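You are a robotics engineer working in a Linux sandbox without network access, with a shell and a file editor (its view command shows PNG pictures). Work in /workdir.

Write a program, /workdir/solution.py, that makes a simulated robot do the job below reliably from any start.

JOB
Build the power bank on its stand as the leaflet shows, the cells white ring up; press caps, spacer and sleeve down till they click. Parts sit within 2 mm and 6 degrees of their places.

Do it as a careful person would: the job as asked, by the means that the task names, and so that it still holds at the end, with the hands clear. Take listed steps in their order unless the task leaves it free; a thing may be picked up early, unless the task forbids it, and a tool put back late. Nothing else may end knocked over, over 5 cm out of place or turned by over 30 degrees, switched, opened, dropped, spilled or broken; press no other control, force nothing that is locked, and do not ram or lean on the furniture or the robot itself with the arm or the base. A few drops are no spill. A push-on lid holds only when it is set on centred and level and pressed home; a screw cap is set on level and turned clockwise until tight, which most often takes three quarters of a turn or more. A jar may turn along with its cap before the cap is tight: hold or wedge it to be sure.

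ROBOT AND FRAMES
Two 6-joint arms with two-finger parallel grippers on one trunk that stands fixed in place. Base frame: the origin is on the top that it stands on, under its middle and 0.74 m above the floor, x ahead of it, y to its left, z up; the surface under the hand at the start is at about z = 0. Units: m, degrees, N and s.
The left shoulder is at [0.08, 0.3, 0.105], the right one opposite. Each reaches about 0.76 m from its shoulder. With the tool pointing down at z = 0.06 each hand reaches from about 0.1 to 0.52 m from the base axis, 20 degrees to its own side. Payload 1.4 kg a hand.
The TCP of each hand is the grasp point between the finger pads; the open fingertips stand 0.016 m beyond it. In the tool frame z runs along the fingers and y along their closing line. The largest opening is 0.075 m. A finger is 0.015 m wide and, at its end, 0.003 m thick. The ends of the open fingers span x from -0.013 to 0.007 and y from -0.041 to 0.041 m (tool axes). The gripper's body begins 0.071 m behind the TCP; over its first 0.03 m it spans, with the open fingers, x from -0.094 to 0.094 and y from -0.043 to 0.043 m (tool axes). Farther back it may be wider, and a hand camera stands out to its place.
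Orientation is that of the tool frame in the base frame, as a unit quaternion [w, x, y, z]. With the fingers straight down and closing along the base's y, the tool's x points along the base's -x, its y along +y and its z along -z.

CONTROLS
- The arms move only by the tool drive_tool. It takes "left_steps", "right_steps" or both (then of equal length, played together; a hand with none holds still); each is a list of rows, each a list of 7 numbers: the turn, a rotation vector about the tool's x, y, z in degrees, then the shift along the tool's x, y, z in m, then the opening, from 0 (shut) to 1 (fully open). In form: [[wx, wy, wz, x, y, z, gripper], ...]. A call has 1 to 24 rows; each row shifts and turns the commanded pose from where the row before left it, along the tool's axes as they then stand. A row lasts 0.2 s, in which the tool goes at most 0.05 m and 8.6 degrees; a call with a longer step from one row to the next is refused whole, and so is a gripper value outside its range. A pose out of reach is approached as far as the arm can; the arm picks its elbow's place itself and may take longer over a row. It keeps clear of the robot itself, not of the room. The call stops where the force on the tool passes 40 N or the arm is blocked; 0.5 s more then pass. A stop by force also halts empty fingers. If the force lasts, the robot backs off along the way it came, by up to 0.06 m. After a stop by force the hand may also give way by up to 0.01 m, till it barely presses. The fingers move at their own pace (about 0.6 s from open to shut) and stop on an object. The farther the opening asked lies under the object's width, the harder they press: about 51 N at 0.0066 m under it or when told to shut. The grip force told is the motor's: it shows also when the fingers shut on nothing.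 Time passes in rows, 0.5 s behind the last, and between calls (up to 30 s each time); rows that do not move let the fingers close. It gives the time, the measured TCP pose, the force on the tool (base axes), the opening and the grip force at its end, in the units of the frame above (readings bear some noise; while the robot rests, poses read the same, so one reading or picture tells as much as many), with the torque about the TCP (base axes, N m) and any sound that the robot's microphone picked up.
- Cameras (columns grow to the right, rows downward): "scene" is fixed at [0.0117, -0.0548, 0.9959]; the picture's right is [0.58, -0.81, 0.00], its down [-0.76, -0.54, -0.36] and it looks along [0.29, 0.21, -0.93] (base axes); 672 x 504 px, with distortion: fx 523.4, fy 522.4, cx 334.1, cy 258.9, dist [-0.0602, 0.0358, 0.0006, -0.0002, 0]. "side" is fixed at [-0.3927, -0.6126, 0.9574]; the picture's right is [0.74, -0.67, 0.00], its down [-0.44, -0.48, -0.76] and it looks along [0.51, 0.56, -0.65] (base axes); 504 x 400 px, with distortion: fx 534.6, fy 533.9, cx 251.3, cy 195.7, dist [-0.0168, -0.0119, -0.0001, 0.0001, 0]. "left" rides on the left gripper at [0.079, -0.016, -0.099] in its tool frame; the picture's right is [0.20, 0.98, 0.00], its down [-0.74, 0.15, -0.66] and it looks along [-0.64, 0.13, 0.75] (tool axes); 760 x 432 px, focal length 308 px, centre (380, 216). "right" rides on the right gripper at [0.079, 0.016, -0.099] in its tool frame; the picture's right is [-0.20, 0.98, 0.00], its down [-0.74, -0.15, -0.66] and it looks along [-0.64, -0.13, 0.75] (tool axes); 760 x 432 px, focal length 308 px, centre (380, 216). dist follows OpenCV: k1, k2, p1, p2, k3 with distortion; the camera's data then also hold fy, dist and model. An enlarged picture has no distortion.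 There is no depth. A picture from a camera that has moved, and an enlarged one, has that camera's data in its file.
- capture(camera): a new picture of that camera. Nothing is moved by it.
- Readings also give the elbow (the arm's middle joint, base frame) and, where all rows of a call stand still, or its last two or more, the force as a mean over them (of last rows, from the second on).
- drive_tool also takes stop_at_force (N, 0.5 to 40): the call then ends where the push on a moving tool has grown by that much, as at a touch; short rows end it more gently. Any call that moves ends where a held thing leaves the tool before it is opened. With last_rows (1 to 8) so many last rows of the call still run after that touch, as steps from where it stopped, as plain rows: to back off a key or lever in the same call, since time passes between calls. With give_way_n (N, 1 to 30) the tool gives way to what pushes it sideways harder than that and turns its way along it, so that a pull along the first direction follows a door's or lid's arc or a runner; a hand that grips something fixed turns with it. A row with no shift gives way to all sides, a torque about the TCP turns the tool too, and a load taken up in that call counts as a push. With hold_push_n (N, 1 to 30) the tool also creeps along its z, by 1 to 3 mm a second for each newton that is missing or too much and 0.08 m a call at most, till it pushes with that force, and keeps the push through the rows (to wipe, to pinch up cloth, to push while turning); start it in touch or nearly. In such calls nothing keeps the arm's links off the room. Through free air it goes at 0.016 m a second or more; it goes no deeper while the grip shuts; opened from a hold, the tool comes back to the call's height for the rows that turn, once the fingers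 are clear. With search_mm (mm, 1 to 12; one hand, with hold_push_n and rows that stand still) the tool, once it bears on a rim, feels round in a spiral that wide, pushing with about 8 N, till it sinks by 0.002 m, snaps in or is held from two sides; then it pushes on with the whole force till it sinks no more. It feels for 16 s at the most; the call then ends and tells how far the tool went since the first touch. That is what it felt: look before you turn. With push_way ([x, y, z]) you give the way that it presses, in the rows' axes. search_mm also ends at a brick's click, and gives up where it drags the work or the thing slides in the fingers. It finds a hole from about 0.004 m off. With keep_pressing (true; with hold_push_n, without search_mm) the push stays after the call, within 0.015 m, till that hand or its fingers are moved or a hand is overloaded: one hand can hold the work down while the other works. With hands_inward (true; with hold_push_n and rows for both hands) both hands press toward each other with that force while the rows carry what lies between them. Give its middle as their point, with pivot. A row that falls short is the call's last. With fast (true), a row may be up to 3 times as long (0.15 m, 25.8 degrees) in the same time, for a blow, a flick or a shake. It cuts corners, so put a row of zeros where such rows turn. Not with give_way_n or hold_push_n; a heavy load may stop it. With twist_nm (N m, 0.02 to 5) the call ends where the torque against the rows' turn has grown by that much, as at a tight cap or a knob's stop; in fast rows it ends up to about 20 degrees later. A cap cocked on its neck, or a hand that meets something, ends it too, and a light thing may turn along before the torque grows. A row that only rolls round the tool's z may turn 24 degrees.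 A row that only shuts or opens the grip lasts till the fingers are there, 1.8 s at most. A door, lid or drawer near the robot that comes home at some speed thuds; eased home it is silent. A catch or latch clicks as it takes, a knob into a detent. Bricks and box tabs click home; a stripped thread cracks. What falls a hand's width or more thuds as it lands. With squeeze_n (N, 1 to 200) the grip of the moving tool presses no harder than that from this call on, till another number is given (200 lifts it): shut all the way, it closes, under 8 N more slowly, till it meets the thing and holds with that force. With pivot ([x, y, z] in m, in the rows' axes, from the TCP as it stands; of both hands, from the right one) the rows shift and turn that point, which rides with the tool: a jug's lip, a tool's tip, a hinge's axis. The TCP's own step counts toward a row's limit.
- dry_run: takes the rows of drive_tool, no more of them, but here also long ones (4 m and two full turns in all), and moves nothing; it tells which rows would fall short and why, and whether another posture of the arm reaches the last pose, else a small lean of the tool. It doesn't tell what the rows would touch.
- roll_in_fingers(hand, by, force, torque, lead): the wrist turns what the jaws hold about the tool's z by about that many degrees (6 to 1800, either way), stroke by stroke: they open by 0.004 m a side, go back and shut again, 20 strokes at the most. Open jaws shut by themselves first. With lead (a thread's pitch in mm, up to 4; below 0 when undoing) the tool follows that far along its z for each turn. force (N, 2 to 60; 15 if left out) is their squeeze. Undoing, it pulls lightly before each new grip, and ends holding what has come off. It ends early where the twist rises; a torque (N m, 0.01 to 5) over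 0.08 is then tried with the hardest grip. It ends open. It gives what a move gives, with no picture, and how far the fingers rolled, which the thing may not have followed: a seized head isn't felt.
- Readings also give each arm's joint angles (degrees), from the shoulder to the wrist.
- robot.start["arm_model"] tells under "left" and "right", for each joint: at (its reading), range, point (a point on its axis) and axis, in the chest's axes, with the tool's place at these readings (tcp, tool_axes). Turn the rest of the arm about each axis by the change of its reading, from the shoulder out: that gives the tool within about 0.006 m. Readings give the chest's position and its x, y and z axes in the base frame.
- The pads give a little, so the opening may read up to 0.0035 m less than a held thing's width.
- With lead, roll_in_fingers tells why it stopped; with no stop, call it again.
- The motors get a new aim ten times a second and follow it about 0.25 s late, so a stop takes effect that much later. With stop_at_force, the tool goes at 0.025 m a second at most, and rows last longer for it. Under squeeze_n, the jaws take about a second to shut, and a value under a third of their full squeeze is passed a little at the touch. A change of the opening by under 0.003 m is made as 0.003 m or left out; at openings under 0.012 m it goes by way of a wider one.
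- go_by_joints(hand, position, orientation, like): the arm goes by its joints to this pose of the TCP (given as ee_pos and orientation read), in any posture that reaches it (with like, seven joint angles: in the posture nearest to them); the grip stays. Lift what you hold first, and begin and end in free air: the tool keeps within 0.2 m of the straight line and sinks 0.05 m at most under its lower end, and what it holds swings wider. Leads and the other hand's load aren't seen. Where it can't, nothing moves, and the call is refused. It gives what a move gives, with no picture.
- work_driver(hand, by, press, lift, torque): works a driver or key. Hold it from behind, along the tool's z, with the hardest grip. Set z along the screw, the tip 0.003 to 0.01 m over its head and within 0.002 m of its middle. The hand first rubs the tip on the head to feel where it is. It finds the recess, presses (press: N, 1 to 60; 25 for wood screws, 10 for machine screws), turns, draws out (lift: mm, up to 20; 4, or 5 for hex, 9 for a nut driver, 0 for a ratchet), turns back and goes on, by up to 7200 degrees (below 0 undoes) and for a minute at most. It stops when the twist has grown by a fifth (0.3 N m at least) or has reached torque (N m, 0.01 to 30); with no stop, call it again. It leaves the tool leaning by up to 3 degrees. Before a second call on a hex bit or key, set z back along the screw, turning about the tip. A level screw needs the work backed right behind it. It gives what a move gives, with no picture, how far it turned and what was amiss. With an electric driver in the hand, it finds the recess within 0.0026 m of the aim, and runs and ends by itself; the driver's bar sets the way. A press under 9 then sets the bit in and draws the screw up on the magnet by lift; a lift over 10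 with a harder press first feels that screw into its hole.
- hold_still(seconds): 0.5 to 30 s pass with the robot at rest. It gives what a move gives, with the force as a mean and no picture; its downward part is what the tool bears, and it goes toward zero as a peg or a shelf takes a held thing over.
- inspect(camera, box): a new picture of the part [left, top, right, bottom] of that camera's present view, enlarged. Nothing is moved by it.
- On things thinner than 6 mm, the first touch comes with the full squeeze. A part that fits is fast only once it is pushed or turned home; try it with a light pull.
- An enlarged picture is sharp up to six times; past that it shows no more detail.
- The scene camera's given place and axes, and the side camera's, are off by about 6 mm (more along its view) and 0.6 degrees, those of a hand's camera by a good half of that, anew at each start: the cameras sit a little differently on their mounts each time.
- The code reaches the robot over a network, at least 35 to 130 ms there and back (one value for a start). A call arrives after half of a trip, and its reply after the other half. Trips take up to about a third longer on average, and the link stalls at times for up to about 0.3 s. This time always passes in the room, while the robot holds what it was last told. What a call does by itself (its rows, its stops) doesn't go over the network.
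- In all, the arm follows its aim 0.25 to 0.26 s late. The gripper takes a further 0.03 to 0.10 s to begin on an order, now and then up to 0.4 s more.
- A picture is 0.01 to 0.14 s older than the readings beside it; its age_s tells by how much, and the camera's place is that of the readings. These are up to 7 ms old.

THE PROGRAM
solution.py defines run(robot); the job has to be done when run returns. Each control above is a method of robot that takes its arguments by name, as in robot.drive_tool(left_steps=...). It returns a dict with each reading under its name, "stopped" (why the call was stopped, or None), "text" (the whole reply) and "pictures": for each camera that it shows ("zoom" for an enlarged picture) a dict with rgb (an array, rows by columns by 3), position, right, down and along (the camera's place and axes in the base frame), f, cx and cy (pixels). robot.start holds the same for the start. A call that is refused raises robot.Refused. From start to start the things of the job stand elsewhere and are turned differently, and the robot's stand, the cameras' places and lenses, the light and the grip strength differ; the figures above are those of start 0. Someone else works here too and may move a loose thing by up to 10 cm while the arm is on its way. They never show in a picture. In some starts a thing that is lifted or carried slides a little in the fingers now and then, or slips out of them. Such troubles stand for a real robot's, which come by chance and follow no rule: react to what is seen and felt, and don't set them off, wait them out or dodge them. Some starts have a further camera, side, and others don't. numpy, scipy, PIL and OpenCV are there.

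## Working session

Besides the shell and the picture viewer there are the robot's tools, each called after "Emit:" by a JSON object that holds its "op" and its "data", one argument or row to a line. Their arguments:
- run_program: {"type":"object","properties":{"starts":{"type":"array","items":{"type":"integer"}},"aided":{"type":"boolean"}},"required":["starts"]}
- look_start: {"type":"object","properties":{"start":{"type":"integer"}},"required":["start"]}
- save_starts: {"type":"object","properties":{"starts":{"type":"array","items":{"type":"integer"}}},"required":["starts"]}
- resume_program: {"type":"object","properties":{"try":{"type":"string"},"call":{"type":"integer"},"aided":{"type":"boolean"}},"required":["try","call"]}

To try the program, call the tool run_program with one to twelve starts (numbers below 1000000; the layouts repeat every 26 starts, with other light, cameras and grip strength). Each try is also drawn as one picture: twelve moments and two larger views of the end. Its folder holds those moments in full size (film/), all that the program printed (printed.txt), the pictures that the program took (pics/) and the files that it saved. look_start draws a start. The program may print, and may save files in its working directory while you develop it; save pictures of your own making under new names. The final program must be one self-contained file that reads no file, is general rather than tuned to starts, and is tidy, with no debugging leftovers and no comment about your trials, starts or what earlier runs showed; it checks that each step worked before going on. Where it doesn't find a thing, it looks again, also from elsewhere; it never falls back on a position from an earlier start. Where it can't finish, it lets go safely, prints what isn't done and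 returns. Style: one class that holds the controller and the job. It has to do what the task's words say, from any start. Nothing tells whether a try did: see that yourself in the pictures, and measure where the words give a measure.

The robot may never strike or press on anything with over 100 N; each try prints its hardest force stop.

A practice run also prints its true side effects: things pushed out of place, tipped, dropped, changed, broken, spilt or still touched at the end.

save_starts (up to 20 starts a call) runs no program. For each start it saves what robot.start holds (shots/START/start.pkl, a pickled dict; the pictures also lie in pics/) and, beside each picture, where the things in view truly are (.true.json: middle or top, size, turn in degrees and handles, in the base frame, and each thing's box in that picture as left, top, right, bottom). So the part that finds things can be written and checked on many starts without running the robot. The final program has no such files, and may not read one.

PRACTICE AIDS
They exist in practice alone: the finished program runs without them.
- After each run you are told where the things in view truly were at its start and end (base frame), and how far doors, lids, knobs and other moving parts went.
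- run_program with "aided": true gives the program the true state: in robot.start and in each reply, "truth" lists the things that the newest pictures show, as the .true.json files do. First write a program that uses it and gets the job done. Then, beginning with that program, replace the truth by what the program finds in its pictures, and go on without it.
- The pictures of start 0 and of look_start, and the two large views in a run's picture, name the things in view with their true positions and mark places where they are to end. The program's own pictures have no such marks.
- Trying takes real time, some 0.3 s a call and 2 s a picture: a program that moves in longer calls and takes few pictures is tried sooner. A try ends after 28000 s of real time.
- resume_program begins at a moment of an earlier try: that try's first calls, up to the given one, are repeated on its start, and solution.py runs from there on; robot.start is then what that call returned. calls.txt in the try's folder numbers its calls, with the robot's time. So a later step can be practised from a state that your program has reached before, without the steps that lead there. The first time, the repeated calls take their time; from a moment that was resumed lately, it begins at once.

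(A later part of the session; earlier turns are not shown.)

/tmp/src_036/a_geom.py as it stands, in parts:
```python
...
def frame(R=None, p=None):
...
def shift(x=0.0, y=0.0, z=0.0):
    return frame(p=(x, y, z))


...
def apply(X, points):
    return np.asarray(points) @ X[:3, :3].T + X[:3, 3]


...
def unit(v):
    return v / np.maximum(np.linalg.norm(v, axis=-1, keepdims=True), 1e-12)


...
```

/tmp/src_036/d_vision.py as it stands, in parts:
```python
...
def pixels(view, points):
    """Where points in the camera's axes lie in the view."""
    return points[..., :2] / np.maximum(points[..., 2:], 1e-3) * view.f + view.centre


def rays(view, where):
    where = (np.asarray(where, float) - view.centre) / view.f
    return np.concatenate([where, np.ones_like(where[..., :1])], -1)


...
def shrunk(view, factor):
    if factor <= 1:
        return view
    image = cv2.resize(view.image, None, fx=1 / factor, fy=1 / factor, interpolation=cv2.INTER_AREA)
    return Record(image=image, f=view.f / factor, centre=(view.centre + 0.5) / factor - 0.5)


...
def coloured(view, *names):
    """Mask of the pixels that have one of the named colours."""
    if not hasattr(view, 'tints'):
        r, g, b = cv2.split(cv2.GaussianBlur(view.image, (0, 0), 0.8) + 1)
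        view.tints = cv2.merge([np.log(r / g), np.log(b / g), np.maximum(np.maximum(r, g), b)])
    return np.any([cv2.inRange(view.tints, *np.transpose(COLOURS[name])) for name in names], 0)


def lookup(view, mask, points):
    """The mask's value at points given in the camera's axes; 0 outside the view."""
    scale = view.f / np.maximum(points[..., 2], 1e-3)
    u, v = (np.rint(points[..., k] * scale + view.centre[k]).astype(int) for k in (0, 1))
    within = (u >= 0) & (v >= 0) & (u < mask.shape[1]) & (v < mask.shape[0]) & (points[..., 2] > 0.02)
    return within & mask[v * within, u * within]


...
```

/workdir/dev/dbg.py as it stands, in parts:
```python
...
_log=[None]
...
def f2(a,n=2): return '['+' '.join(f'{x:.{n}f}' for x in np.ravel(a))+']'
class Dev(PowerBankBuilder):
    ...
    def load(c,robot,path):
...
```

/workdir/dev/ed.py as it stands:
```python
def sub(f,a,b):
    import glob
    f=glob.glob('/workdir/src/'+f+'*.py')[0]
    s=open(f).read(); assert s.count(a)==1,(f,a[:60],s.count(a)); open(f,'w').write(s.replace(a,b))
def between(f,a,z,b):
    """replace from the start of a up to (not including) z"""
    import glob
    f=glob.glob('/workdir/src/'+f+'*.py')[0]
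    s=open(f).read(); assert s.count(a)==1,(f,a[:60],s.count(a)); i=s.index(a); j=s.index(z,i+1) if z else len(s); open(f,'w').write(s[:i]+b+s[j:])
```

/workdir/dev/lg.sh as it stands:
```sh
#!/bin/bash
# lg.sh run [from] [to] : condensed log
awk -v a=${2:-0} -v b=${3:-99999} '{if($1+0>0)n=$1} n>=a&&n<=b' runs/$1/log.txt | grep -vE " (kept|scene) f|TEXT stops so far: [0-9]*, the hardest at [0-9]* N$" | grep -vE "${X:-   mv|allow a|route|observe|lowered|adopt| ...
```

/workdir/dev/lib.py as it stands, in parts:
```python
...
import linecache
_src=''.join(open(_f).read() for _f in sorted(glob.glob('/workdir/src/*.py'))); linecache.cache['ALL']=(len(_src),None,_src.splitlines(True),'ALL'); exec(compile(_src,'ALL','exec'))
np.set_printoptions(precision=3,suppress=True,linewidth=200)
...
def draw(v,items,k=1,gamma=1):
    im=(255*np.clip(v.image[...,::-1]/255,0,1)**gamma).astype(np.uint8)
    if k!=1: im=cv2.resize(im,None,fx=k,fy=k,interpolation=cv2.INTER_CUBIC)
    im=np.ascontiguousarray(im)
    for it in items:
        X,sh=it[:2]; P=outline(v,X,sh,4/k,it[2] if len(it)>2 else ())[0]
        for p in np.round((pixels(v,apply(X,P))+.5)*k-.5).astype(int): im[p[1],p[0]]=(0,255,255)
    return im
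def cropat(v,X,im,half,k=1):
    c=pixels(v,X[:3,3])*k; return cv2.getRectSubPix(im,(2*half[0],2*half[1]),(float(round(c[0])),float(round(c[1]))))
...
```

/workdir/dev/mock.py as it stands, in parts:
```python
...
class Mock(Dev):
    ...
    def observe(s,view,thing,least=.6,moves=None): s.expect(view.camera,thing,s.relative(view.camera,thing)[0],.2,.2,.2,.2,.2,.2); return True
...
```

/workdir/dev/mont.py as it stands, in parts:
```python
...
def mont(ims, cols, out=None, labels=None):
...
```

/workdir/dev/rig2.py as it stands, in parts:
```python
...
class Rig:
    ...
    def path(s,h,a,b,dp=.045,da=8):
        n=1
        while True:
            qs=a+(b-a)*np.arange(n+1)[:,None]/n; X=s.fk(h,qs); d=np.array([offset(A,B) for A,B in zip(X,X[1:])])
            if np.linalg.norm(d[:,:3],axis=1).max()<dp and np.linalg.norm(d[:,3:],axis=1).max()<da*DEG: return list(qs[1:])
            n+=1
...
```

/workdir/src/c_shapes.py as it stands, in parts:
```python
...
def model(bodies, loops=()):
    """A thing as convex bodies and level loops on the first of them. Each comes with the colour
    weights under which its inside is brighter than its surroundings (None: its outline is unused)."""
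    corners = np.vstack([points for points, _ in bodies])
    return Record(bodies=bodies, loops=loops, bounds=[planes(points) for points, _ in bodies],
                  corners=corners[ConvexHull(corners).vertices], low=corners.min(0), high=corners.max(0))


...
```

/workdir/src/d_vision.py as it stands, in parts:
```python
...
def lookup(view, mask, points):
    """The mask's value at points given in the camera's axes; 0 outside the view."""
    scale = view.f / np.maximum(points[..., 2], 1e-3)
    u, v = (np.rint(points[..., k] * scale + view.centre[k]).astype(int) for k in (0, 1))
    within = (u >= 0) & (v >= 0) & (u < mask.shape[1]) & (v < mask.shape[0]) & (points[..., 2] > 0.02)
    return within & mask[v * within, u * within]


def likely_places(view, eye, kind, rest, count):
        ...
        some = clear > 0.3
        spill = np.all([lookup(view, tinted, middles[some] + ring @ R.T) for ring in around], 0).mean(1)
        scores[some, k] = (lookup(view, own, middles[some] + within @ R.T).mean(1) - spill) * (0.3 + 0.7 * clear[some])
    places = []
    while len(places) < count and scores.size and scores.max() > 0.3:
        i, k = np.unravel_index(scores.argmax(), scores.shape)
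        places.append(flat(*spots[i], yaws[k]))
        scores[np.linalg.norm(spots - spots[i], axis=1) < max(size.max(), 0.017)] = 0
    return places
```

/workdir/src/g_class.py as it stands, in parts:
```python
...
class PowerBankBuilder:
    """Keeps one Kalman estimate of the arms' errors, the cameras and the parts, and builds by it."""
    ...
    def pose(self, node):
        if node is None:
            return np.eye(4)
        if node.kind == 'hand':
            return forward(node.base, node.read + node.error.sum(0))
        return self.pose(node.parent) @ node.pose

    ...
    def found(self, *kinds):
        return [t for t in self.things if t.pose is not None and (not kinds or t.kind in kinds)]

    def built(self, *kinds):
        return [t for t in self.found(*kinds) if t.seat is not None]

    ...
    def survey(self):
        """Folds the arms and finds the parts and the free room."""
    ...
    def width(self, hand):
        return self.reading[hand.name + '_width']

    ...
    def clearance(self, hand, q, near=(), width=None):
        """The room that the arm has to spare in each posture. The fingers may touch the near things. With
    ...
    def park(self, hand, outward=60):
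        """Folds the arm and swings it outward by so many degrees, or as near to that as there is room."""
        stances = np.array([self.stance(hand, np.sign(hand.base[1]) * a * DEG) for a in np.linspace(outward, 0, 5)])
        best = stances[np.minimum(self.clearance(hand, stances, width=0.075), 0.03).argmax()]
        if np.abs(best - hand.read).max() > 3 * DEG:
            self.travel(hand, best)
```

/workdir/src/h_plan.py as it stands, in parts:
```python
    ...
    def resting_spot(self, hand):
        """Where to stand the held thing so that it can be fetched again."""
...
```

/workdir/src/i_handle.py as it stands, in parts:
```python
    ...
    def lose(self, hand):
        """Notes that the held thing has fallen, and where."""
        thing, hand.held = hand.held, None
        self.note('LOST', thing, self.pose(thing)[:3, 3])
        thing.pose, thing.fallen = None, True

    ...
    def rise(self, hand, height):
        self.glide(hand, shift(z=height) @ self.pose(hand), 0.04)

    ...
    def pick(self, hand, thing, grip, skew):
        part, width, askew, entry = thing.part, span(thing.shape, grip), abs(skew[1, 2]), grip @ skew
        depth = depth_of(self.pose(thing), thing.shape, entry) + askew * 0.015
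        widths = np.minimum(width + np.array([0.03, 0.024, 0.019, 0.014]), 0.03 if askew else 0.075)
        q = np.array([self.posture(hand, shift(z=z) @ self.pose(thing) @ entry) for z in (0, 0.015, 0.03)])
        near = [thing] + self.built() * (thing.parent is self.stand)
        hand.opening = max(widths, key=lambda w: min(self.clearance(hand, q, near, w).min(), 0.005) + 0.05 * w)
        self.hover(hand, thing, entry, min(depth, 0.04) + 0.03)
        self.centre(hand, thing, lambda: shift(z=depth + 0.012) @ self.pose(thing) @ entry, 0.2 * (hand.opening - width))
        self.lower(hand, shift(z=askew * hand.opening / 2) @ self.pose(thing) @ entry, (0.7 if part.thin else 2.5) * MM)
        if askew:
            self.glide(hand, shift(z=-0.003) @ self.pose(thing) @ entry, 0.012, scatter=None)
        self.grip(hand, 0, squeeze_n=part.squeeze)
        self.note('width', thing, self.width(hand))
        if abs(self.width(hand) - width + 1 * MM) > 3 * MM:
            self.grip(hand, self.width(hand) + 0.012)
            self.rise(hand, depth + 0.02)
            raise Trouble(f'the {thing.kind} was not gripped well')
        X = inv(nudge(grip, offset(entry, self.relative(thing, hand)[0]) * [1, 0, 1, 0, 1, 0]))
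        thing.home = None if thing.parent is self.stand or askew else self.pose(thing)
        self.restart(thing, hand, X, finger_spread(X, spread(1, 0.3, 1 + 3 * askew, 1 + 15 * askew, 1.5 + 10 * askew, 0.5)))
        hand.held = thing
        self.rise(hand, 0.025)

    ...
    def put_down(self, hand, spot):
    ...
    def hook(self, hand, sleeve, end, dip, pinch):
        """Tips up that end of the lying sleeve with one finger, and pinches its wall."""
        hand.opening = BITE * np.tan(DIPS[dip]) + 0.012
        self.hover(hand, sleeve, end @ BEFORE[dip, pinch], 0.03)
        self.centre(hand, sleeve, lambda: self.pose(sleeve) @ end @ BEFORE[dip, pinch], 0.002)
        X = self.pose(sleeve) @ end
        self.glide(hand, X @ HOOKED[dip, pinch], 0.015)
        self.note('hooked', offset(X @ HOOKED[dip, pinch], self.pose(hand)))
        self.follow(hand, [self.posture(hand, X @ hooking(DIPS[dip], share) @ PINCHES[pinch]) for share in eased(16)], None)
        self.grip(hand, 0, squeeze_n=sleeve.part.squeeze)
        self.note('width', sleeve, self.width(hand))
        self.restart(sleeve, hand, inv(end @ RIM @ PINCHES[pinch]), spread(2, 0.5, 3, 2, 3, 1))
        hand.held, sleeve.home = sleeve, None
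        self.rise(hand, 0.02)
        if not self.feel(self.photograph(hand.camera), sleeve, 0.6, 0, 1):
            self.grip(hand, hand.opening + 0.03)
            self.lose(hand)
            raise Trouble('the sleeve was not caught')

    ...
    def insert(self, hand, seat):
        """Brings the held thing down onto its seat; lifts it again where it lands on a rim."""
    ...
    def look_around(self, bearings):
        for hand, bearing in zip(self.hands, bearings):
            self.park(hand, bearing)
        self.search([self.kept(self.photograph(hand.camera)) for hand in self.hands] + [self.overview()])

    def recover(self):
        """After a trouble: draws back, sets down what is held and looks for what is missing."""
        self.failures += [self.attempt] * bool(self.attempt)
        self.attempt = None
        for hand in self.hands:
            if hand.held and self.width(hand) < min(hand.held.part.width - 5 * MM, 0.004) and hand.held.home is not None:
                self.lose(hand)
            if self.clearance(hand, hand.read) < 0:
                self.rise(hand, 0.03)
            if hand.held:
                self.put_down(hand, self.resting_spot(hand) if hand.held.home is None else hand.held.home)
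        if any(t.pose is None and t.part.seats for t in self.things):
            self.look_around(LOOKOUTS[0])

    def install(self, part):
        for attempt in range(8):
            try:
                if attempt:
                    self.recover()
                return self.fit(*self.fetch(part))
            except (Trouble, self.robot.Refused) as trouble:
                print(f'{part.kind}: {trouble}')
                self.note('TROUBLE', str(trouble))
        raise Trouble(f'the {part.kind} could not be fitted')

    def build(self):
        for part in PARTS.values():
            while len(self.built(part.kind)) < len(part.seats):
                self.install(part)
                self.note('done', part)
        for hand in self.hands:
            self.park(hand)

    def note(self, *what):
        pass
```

```bash
cd /workdir; cp -r src /tmp/src_039; cat > dev/make.py <<'E'
"""make.py [out] : concatenates src/ into one file without the logging hook"""
import glob,re,sys,ast
s=''.join(open(f).read() for f in sorted(glob.glob('/workdir/src/*.py')))
s=s.replace("\n    def note(self, *what):\n        pass\n","")
s=re.sub(r"^ *self\.note\(.*\)\n","",s,flags=re.M)
assert 'note(' not in s
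ast.parse(s)
open(sys.argv[1] if len(sys.argv)>1 else '/workdir/solution.py','w').write(s)
print(len(s.splitlines()),'lines; longest',max(map(len,s.splitlines())))
E
python3 - <<'E'
import sys; sys.path.insert(0,'dev')
from ed import *
between('i',"    def build(self):",None,'''    def build(self):
        for part in PARTS.values():
            while len(self.built(part.kind)) < len(part.seats):
                self.install(part)
                self.note('done', part)

    def withdraw(self):
        """Sets down whatever is still held, and folds the arms."""
        for _ in range(3):
            try:
                self.let_go()
                for hand in self.hands:
                    self.park(hand)
                return
            except (Trouble, self.robot.Refused) as trouble:
                print(f'withdrawing: {trouble}')

    def note(self, *what):
        pass

    def run(self):
        try:
            self.survey()
            self.build()
        except (Trouble, self.robot.Refused) as trouble:
            print(f'Giving up: {trouble}.')
        self.withdraw()
        missing = [part.kind for part in PARTS.values() if len(self.built(part.kind)) < len(part.seats)]
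        print('Not fitted: ' + ', '.join(missing) + '.' if missing else 'The power bank is built.')


def run(robot):
    PowerBankBuilder(robot).run()
''')
between('i',"    def recover(self):","    def install",'''    def let_go(self):
        """Draws the hands back from whatever they are close to, and sets down what they hold."""
        for hand in self.hands:
            if hand.held and self.width(hand) < 0.4 * hand.bite:
                self.lose(hand)
            if self.clearance(hand, hand.read) < 0:
                self.rise(hand, 0.03)
            if hand.held:
                self.put_down(hand, self.resting_spot(hand) if hand.held.home is None else hand.held.home)

    def recover(self):
        """After a trouble: notes the grip that failed, and frees the hands."""
        self.failures += [self.attempt] * bool(self.attempt)
        self.attempt = None
        self.let_go()
        if any(t.pose is None and t.part.seats for t in self.things):
            self.look_around(LOOKOUTS[0])

''')
sub('i',"        hand.held = thing\n        self.rise(hand, 0.025)","        hand.held, hand.bite = thing, self.width(hand)\n        self.rise(hand, 0.025)")
sub('i',"hand.held, sleeve.home = sleeve, None","hand.held, hand.bite, sleeve.home = sleeve, 0.0, None")
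E
python3 dev/make.py /workdir/dev/final_v0.py; cat dev/sol_full.py; cat dev/mont.py
```

```text
1818 lines; longest 173
import sys; sys.path.insert(0,'/workdir/dev')
from dbg import *
def run(robot):
    b=Dev(robot); b.survey(); b.snap('survey')
    try: b.build()
    except Trouble as e: print(e)
import cv2, numpy as np, sys
def mont(ims, cols, out=None, labels=None):
    h=max(i.shape[0] for i in ims); w=max(i.shape[1] for i in ims)
    rows=(len(ims)+cols-1)//cols
    M=np.zeros((rows*h,cols*w,3),np.uint8)
    for k,i in enumerate(ims):
        if i.ndim==2: i=cv2.cvtColor(i,cv2.COLOR_GRAY2BGR)
        y,x=(k//cols)*h,(k%cols)*w
        M[y:y+i.shape[0],x:x+i.shape[1]]=i
        if labels is not None: cv2.putText(M,str(labels[k]),(x+4,y+16),0,0.55,(0,255,255),1,cv2.LINE_AA)
    if out: cv2.imwrite(out,M)
    return M
```

```bash
cd /workdir; python3 - <<'E'
import sys; sys.path.insert(0,'dev')
from ed import *
sub('d',"    return within & mask[v * within, u * within]","    return within * mask[v * within, u * within]")
between('d',"    return places",None,'''    return places


def silhouette(view, X, shape, margin):
    """Mask of the pixels within a margin of a shape that has the pose X in the camera's axes."""
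    mask, corners = np.zeros(view.image.shape[:2], np.uint8), apply(X, shape.corners)
    if corners[:, 2].min() > 0.03:
        hull = cv2.convexHull(np.rint(pixels(view, corners)).astype(np.int32))
        cv2.fillConvexPoly(mask, hull, 1)
        cv2.polylines(mask, [hull], True, 1, int(2 * margin * view.f / corners[:, 2].mean()) + 1)
    return mask > 0


def colour_votes(view, kind, explained, distance):
    """For each pixel, how much it speaks for a thing of that kind: its colour for it, bare ground against it."""
    size = 2 * int(view.f / distance * min(0.007, 0.3 * MODELS[kind].high[1])) + 1
    own = cv2.morphologyEx((coloured(view, kind) & ~explained).astype(np.uint8), cv2.MORPH_OPEN, np.ones((2, 2), np.uint8))
    own = cv2.morphologyEx(own, cv2.MORPH_CLOSE, cv2.getStructuringElement(cv2.MORPH_ELLIPSE, (3 * size, 3 * size)))
    return np.where(coloured(view, 'table', 'card'), -1, np.where(own, 1, -0.3 * ~explained)).astype(np.float32)


def skin(shape, dice, count=120):
    """Points all over a shape, counted from its middle, and the outward area that each stands for."""
    hull = ConvexHull(shape.corners - shape.middle)
    corners = hull.points[hull.simplices]
    areas = np.linalg.norm(np.cross(corners[:, 1] - corners[:, 0], corners[:, 2] - corners[:, 0]), axis=1) / 2
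    faces = np.searchsorted(np.cumsum(areas), (np.arange(count) + 0.5) * areas.sum() / count)
    return np.einsum('ij,ijk->ik', dice.dirichlet(np.ones(3), count), corners[faces]), hull.equations[faces, :3] / count


def likely_poses(sights, shape, rests, highest, count):
    """Poses, however tilted, in which a shape covers the most votes in all the sights, best first.
    A sight is a view, its camera's pose and its votes."""
    dice = np.random.default_rng(0)
    points, areas = skin(shape, dice)

    def merit(turns, middles):
        R = np.swapaxes(turns.as_matrix(), 1, 2).astype(np.float32)
        where, facing = points.astype(np.float32) @ R + middles[:, None].astype(np.float32), areas.astype(np.float32) @ R
        lowest = where[..., 2].min(1)
        total = -(np.maximum(-lowest, 0) / 0.02) ** 2 - (np.maximum(lowest - highest, 0) / 0.02) ** 2 - 0.5 * np.maximum(lowest, 0)
        for view, eye, votes in sights:
            ray = where - eye[:3, 3].astype(np.float32)
            total += np.sum(np.maximum(-np.sum(facing * unit(ray), -1), 0) * lookup(view, votes, ray @ eye[:3, :3].astype(np.float32)), 1)
        return total

    seeds = []
    for view, eye, votes in sights:
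        way = rays(view, np.argwhere(votes > 0)[:, ::-1]) @ eye[:3, :3].T
        way = way[way[:, 2] < -0.2]
        if len(way):
            way = way[dice.integers(len(way), size=4000)]
            seeds.append(eye[:3, 3] + way * (dice.uniform(0, highest + 0.02, (4000, 1)) - eye[2, 3]) / way[:, 2:])
    middles = np.vstack(seeds + [np.zeros((1, 3))])
    middles = middles[np.all((middles[:, :2] > BENCH[0]) & (middles[:, :2] < BENCH[1]), 1)]
    tilts = dice.normal(0, [0.15, 0.15, 20], middles.shape)
    turns = Rotation.from_euler('xyz', tilts) * Rotation.from_matrix(np.array(rests)[dice.integers(len(rests), size=len(middles)), :3, :3])
    scores = merit(turns, middles)
    chosen = []
    for _ in range(32):
        chosen.append(scores.argmax())
        scores[np.linalg.norm(middles - middles[chosen[-1]], axis=1) < 0.04] -= 0.03
        scores[chosen[-1]] = -np.inf
    turns, middles = turns[chosen], middles[chosen]
    for scale in np.geomspace(1, 0.06, 22):
        steps = dice.normal(0, scale, (32, 40, 6)) * dice.random((32, 40, 6)) ** 2 * np.r_[[0.025] * 3, [0.7] * 3]
        steps[:, 0] = 0
        parents = np.repeat(np.arange(32), 40)
        turns, middles = Rotation.from_rotvec(steps[..., 3:].reshape(-1, 3)) * turns[parents], middles[parents] + steps[..., :3].reshape(-1, 3)
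        scores = merit(turns, middles).reshape(32, 40)
        best = np.arange(32) * 40 + scores.argmax(1)
        turns, middles = turns[best], middles[best]
    order = np.argsort(-scores.max(1))
    distinct = [k for n, k in enumerate(order) if np.all(np.linalg.norm(middles[order[:n]] - middles[k], axis=1) > 0.01)]
    return [(frame(turns[k].as_matrix(), middles[k]) @ shift(*-shape.middle), scores[k].max()) for k in distinct[:count]]
''')
sub('c',"low=corners.min(0), high=corners.max(0))","low=corners.min(0), high=corners.max(0),\n                  middle=(corners.min(0) + corners.max(0)) / 2)")
E
cat > dev/ff.py <<'E'
from ana import *
import dbg; dbg._log[0]=open('/tmp/ff.log','w')
b=Dev.load(None,sys.argv[1]); kind=sys.argv[2]; V=b.views
th=[t for t in b.things if t.kind==kind and t.pose is None][0]
t0=time.time()
for v in V:
    for t in b.found():
        if t.kind in ('stand','holder') or t.seat is not None: b.observe(v,t)
print('obs %.1f'%(time.time()-t0))
S=[]
for v in V:
    eye=b.pose(v.camera); c=shrunk(v,v.f/1050); ex=np.zeros(c.image.shape[:2],bool)
    for t in b.found(kind): ex|=silhouette(c,inv(eye)@b.pose(t),t.shape,3*MM)
    S.append((c,eye,colour_votes(c,kind,ex,eye[2,3]*1.2)))
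t0=time.time(); P=likely_poses(S,th.shape,th.part.rests,0.03,5); print('%.1f s'%(time.time()-t0))
for X,s in P: print('%.3f'%s,f2(apply(X,th.shape.middle)*1e3,0),f2(X[:3,2]),f2(X[:3,0]))
ims=[]
for c,eye,vo in S:
    im=draw(c,[(inv(eye)@P[0][0],th.shape)],1,.8); m=((vo+1)*127).astype(np.uint8)
    ims+=[cropat(c,inv(eye)@P[0][0]@shift(*th.shape.middle),x,(160,120)) for x in (im,m)]
mont(ims,4,'/workdir/v/a.png')
E
export OMP_NUM_THREADS=1; python3 dev/ff.py runs/039_start11/state_search105.pkl plate; cp v/a.png v/b.png; python3 dev/ff.py runs/039_start5/state_search239.pkl cell
```

```text
obs 0.1
0.9 s
0.643 [311 29 13] [-0.24 -0.06 0.97] [0.24 -0.97 0.00]
0.632 [305 31 29] [-0.33 0.31 0.89] [0.10 -0.93 0.36]
0.617 [310 41 7] [0.21 -0.09 -0.97] [0.18 -0.97 0.13]
obs 0.3
0.9 s
0.290 [340 97 16] [-0.82 0.52 -0.25] [0.05 -0.38 -0.92]
0.271 [329 94 46] [0.54 -0.48 0.69] [0.62 0.78 0.06]
0.039 [626 543 25] [0.63 0.61 -0.48] [0.06 -0.66 -0.75]
0.036 [639 547 16] [0.12 0.96 -0.27] [-0.55 0.29 0.78]
```

View /workdir/v/a.png

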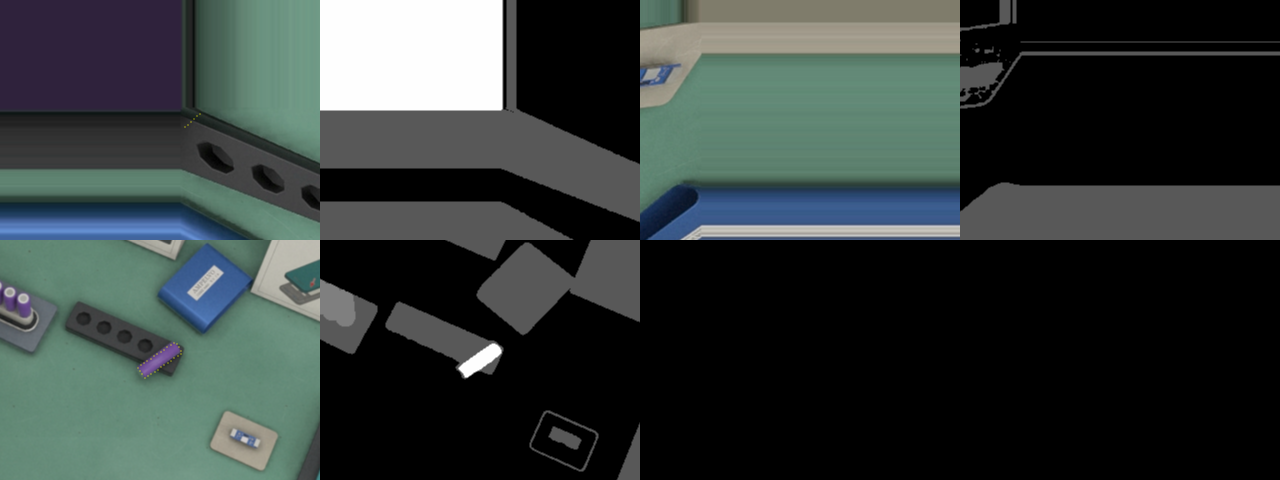

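View /workdir/v/b.png

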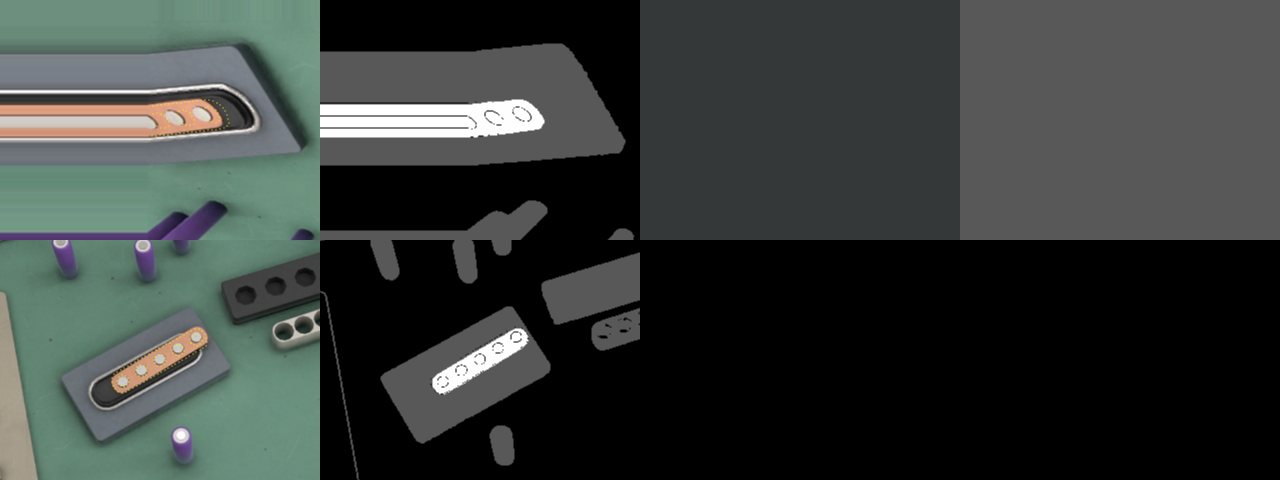

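```bash
cd /workdir; grep -oE "observe [a-z ]+ (left|right) f[0-9]+" runs/039_start14/log.txt | awk '{print $NF}' | sort | uniq -c | sort -k1nr | head -5; python3 -c "
import cv2; print(cv2.imread('runs/039_start14/view005.jpg').shape)"; X='lowered|route|   mv|allow' W=170 dev/lg.sh 039_start0 487 620 | head -90
```

```text
     61 f307
     24 f510
     12 f370
     12 f508
     12 f513
(432, 760, 3)
487 fitted dust cap True 1
   TRUE dust cap [26.3 -0.1 108.0] [0.104, 0.113] yaw -1.0 tilt 0
SNAP dustcap1 487
487 PLAN dust cap [125 168 0] left cross lean 10 z 21 cost 2.4 seat 26/-1
490 observe dust cap left f307 OK m1.00 s1.00 [-1.2 1.0 0.3 0.2 -0.1 0.4]
492 observe dust cap left f1230 OK m0.79 s1.00 [0.4 0.7 -0.5 0.4 0.2 -0.2]
495 width dust cap 19.00
499 observe dust cap left f1230 OK m0.83 s0.79 [0.9 -1.5 1.5 11.4 -0.2 -0.0]
499 observe dust cap left f1230 OK m0.87 s0.59 [0.4 0.7 -0.0 16.1 -0.3 0.0]
500 observe top cap left f307 OK m0.98 s0.50 [1.1 0.7 -1.6 0.2 0.2 0.2]
500 observe sleeve left f307 OK m0.96 s0.45 [0.2 0.7 -0.5 0.4 0.1 0.1]
502 observe dust cap left f850 OK m0.83 s0.79 [0.0 0.0 0.3 0.4 0.1 -0.1]
502 observe dust cap left f850 OK m0.83 s0.79 [0.0 0.2 0.2 1.2 0.1 -0.0]
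502 observe top cap left f850 OK m0.99 s0.74 [0.3 1.1 1.2 0.2 -0.2 -0.2]
502 observe sleeve left f850 OK m1.00 s0.28 [0.3 0.8 -0.3 0.5 -0.1 -0.1]
502 align dust cap [-0.84 -0.69 0.00 0.76 -0.14 0.22] 1.11
504 observe dust cap left f840 OK m0.83 s0.80 [-0.0 -0.0 0.1 0.1 0.0 -0.0]
504 observe dust cap left f840 OK m0.83 s0.80 [0.0 -0.1 0.3 0.0 0.1 -0.0]
504 observe top cap left f840 OK m0.99 s0.74 [0.6 -0.3 0.3 -0.1 -0.1 0.1]
504 observe sleeve left f840 OK m1.00 s0.29 [0.2 0.0 0.0 0.1 -0.0 -0.0]
504 align dust cap [0.47 0.32 0.00 0.40 0.31 0.05] 0.57
505 misfit dust cap [1.8 -0.6 4.2 -0.4 0.1 -0.3] F [-0.6]
506 misfit dust cap [1.5 -1.0 3.6 -0.5 -0.0 -0.2] F [2.5]
507 misfit dust cap [1.8 -0.7 3.4 -0.9 -0.3 -0.3] F [3.9]
508 misfit dust cap [1.6 -0.3 3.3 -0.9 -0.3 -0.3] F [5.9]
509 misfit dust cap [1.5 -1.1 2.6 -1.4 -0.7 -0.2] F [6.2]
510 misfit dust cap [1.2 -0.7 2.5 -1.3 -0.6 -0.2] F [9.0]
511 observe dust cap left f800 OK m0.97 s0.63 [-0.1 1.0 0.8 -2.6 0.2 0.2]
511 observe top cap left f800 OK m1.00 s0.67 [-0.7 -0.9 0.0 -0.1 0.1 0.0]
511 observe sleeve left f800 OK m0.98 s0.32 [-0.2 -0.1 -0.3 0.0 0.1 -0.0]
511 misfit dust cap [0.7 -1.4 4.0 -4.2 -0.3 0.0] F [9.0]
514 observe dust cap left f1230 OK m0.83 s0.68 [-0.2 0.3 0.1 1.8 0.3 -0.1]
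514 observe dust cap left f1230 OK m0.90 s0.60 [-0.1 0.6 -0.3 2.4 0.4 -0.3]
515 TROUBLE the stand is not in sight
519 observe dust cap left f1230 OK m0.84 s0.67 [-0.1 0.3 -0.5 0.1 0.3 -0.0]
519 observe dust cap left f1230 OK m0.91 s0.57 [-0.1 0.8 -1.0 1.0 0.4 -0.1]
524 observe dust cap left f307 OK m1.00 s1.00 [-0.9 2.0 0.2 0.0 -0.1 -0.4]
524 PLAN dust cap [127 170 0] left cross lean 0 z 21 cost 4.8 seat 26/-1
527 observe dust cap left f307 OK m1.00 s1.00 [-0.2 0.2 -0.2 -0.1 0.0 -0.5]
529 observe dust cap left f1230 OK m1.00 s1.00 [-0.4 -0.6 0.5 -0.1 0.1 0.5]
531 width dust cap 18.80
   TEXT heard: thud | stopped in row 17 (left hand): the held thing left the tool; the commanded pose is now the measured one
533 LOST dust cap [152 124 125]
533 TROUBLE the left arm was stopped: stopped in row 17 (left hand): the held thing left the tool; the commanded pose is now the measured one
SNAP search547 547
547 PLAN dust cap [171 123 -0] left  lean 10 z 21 cost 0.4 seat 26/1
551 observe dust cap left f307 OK m0.96 s1.00 [-1.6 -1.4 -1.8 -0.3 0.4 -0.6]
553 observe dust cap left f1230 OK m0.80 s1.00 [0.6 2.1 -2.8 -0.2 0.0 0.1]
556 width dust cap 10.90
560 observe dust cap left f1230 OK m0.90 s0.42 [2.4 0.1 -0.1 0.3 -9.7 0.1]
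561 observe top cap left f307 OK m0.98 s0.54 [0.6 -0.7 3.1 -0.4 -0.8 -0.1]
561 observe sleeve left f307 OK m0.89 s0.11 [-0.0 0.7 0.1 0.2 0.0 0.2]
563 observe dust cap left f522 OK m0.91 s0.45 [0.1 0.0 -0.5 0.2 0.1 -0.1]
563 observe top cap left f522 OK m0.98 s0.57 [-1.2 0.4 0.5 -0.0 -0.2 -0.0]
563 observe sleeve left f522 NO m0.23 s0.14 [0.0 -0.3 0.0 -0.1 -0.0 -0.3]
563 align dust cap [0.27 -0.15 0.00 0.03 0.19 -0.05] 0.32
564 misfit dust cap [0.7 -1.0 3.1 0.1 0.5 -0.0] F [0.0]
565 misfit dust cap [0.3 -1.4 3.1 0.1 0.5 -0.1] F [1.1]
566 misfit dust cap [0.3 -1.4 3.1 0.1 0.5 -0.1] F [3.6]
567 misfit dust cap [0.2 -1.3 2.8 0.4 0.8 -0.1] F [5.8]
568 misfit dust cap [0.0 -1.6 1.9 0.5 1.0 -0.1] F [6.6]
569 observe dust cap left f491 OK m0.91 s0.46 [0.1 0.0 0.1 0.0 -0.3 0.0]
569 observe top cap left f491 OK m0.98 s0.51 [-0.4 -1.3 0.3 -0.1 -0.1 -0.1]
569 observe sleeve left f491 OK m0.91 s0.15 [-0.1 -0.4 0.0 -0.4 0.0 -0.3]
569 misfit dust cap [0.5 -0.3 1.5 0.8 0.9 0.1] F [6.6]
572 observe top cap left f540 OK m1.00 s0.54 [0.2 0.3 0.7 -0.0 -0.1 0.1]
572 observe sleeve left f540 OK m1.00 s0.14 [-0.1 0.1 -0.0 -0.2 0.0 -0.2]
572 observe dust cap left f540 OK m1.00 s1.00 [0.3 -0.4 -0.5 0.0 0.2 0.1]
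572 misfit dust cap [0.2 -0.4 0.5 0.1 0.2 0.1] F []
575 observe top cap left f567 OK m1.00 s0.49 [-1.1 -1.2 0.3 -0.1 -0.1 -0.1]
575 observe dust cap left f567 OK m0.89 s0.90 [0.2 0.0 -0.5 0.0 0.2 -0.1]
578 press 5.86 12.40 133.07
579 press 11.72 15.40 132.84
580 press 17.59 19.00 132.85
581 press 23.45 20.60 132.23
582 press 29.31 24.40 131.70
583 press 35.17 25.10 129.14
584 press 41.03 28.70 127.55
585 press 46.89 31.00 127.32
586 press 52.76 35.80 126.62
592 observe top cap left f575 OK m1.00 s0.49 [-0.3 -0.3 -0.5 0.1 0.0 -0.1]
592 observe dust cap left f575 OK m0.89 s0.90 [0.0 -0.4 0.0 -0.1 0.4 -0.3]
595 press 5.86 12.40 133.79
596 press 11.73 15.70 133.23
597 press 17.59 18.40 133.44
598 press 23.45 21.70 132.82
599 press 29.32 25.70 131.97
600 press 35.18 26.60 128.85
601 press 41.05 28.10 127.88
602 press 46.91 32.60 127.59
```

```bash
cd /workdir; X='lowered|route|   mv|allow|observe|press|misfit|align' W=170 dev/lg.sh 039_start0 440 790 | head -50; X='lowered|route|   mv|allow|observe' W=170 dev/lg.sh 039_start0 466 487; python3 dev/show.py 039_start0 499,515,572,592 "cols=2,gamma=.7,lines=False"
```

```text
   TEXT heard: snap
446 fitted top cap True 1
   TRUE top cap [0.0 0.0 105.0] [0.101, 0.109] yaw 0.0 tilt 0
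SNAP topcap1 446
446 PLAN dust cap [254 -114 0] left  lean 0 z 21 cost 1.4 seat -26/1
456 width dust cap 11.10
   TEXT heard: snap
487 fitted dust cap True 1
   TRUE dust cap [26.3 -0.1 108.0] [0.104, 0.113] yaw -1.0 tilt 0
SNAP dustcap1 487
487 PLAN dust cap [125 168 0] left cross lean 10 z 21 cost 2.4 seat 26/-1
495 width dust cap 19.00
515 TROUBLE the stand is not in sight
524 PLAN dust cap [127 170 0] left cross lean 0 z 21 cost 4.8 seat 26/-1
531 width dust cap 18.80
   TEXT heard: thud | stopped in row 17 (left hand): the held thing left the tool; the commanded pose is now the measured one
533 LOST dust cap [152 124 125]
533 TROUBLE the left arm was stopped: stopped in row 17 (left hand): the held thing left the tool; the commanded pose is now the measured one
SNAP search547 547
547 PLAN dust cap [171 123 -0] left  lean 10 z 21 cost 0.4 seat 26/1
556 width dust cap 10.90
621 fitted dust cap False 0
621 TROUBLE the dust cap is not home
621 PLAN dust cap [303 113 104] left  lean 30 z 21 cost 4.2 seat 26/1
628 width dust cap 28.60
630 TROUBLE the dust cap was not gripped well
630 PLAN dust cap [304 113 103] left cross lean 30 z 21 cost 5.3 seat 26/-1
644 width dust cap 19.30
651 TROUBLE the dust cap sits badly in the fingers
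659 PLAN dust cap [228 222 -0] left  lean 0 z 21 cost 2.8 seat 26/1
675 width dust cap 11.20
740 fitted dust cap False 0
740 TROUBLE the dust cap is not home
740 PLAN dust cap [303 112 103] right cross lean 30 z 21 cost 7.6 seat 26/1
SNAP search744 744
744 TROUBLE the dust cap is not where it was
SNAP search759 759
SNAP search771 771
SNAP search784 784
784 PLAN dust cap [436 48 3] right cross lean 30 z 21 cost 9.0 seat 26/1
SNAP search788 788
788 TROUBLE the dust cap is not where it was
466 align dust cap [-0.84 -0.86 0.00 0.35 0.48 1.44] 1.34
468 align dust cap [-0.57 -0.26 0.00 0.69 0.49 1.33] 0.72
469 misfit dust cap [-0.8 -0.5 1.3 1.2 1.2 1.3] F [0.1]
470 misfit dust cap [-0.5 -0.3 2.5 1.1 1.2 1.4] F [0.1]
473 misfit dust cap [0.9 0.3 -0.1 0.3 0.8 -1.1] F []
479 press 4.47 4.20 128.92
480 press 8.94 7.00 128.95
481 press 13.41 9.40 128.45
482 press 17.88 11.60 128.43
483 press 22.35 14.80 128.02
   TEXT heard: snap
484 press 26.82 17.80 127.62
487 fitted dust cap True 1
   TRUE dust cap [26.3 -0.1 108.0] [0.104, 0.113] yaw -1.0 tilt 0
SNAP dustcap1 487
487 PLAN dust cap [125 168 0] left cross lean 10 z 21 cost 2.4 seat 26/-1Traceback (most recent call last):
  File "/workdir/dev/show.py", line 25, in <module>
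    a=sys.argv; show(a[1],[int(x) for x in a[2].split(',')],**eval('dict(%s)'%(a[3] if len(a)>3 else '')))
                ~~~~^^^^^^^^^^^^^^^^^^^^^^^^^^^^^^^^^^^^^^^^^^^^^^^^^^^^^^^^^^^^^^^^^^^^^^^^^^^^^^^^^^^^^^
  File "/workdir/dev/show.py", line 16, in show
    L=[o for o in O if o['n']==n and o['kind'] in MODELS]; v=oview(L[0]); L=[o for o in L if o['id']==L[0]['id']]
                                                                   ~^^^
IndexError: list index out of range
```

```bash
cd /workdir; python3 dev/show.py 039_start0 499,511,569,575 "cols=2,gamma=.7,lines=False"; sed -n 513,517p runs/039_start0/calls.txt; ls runs/039_start0/pics | wc -l;  ls runs/039_start0/pics | sed -n 100,104p
```

```text
513 849.8 s drive_tool
514 849.9 s inspect
515 850.1 s inspect
516 855.6 s drive_tool
517 861.0 s drive_tool
548
112_zoom.png
116_zoom.json
116_zoom.png
118_zoom.json
118_zoom.png
```

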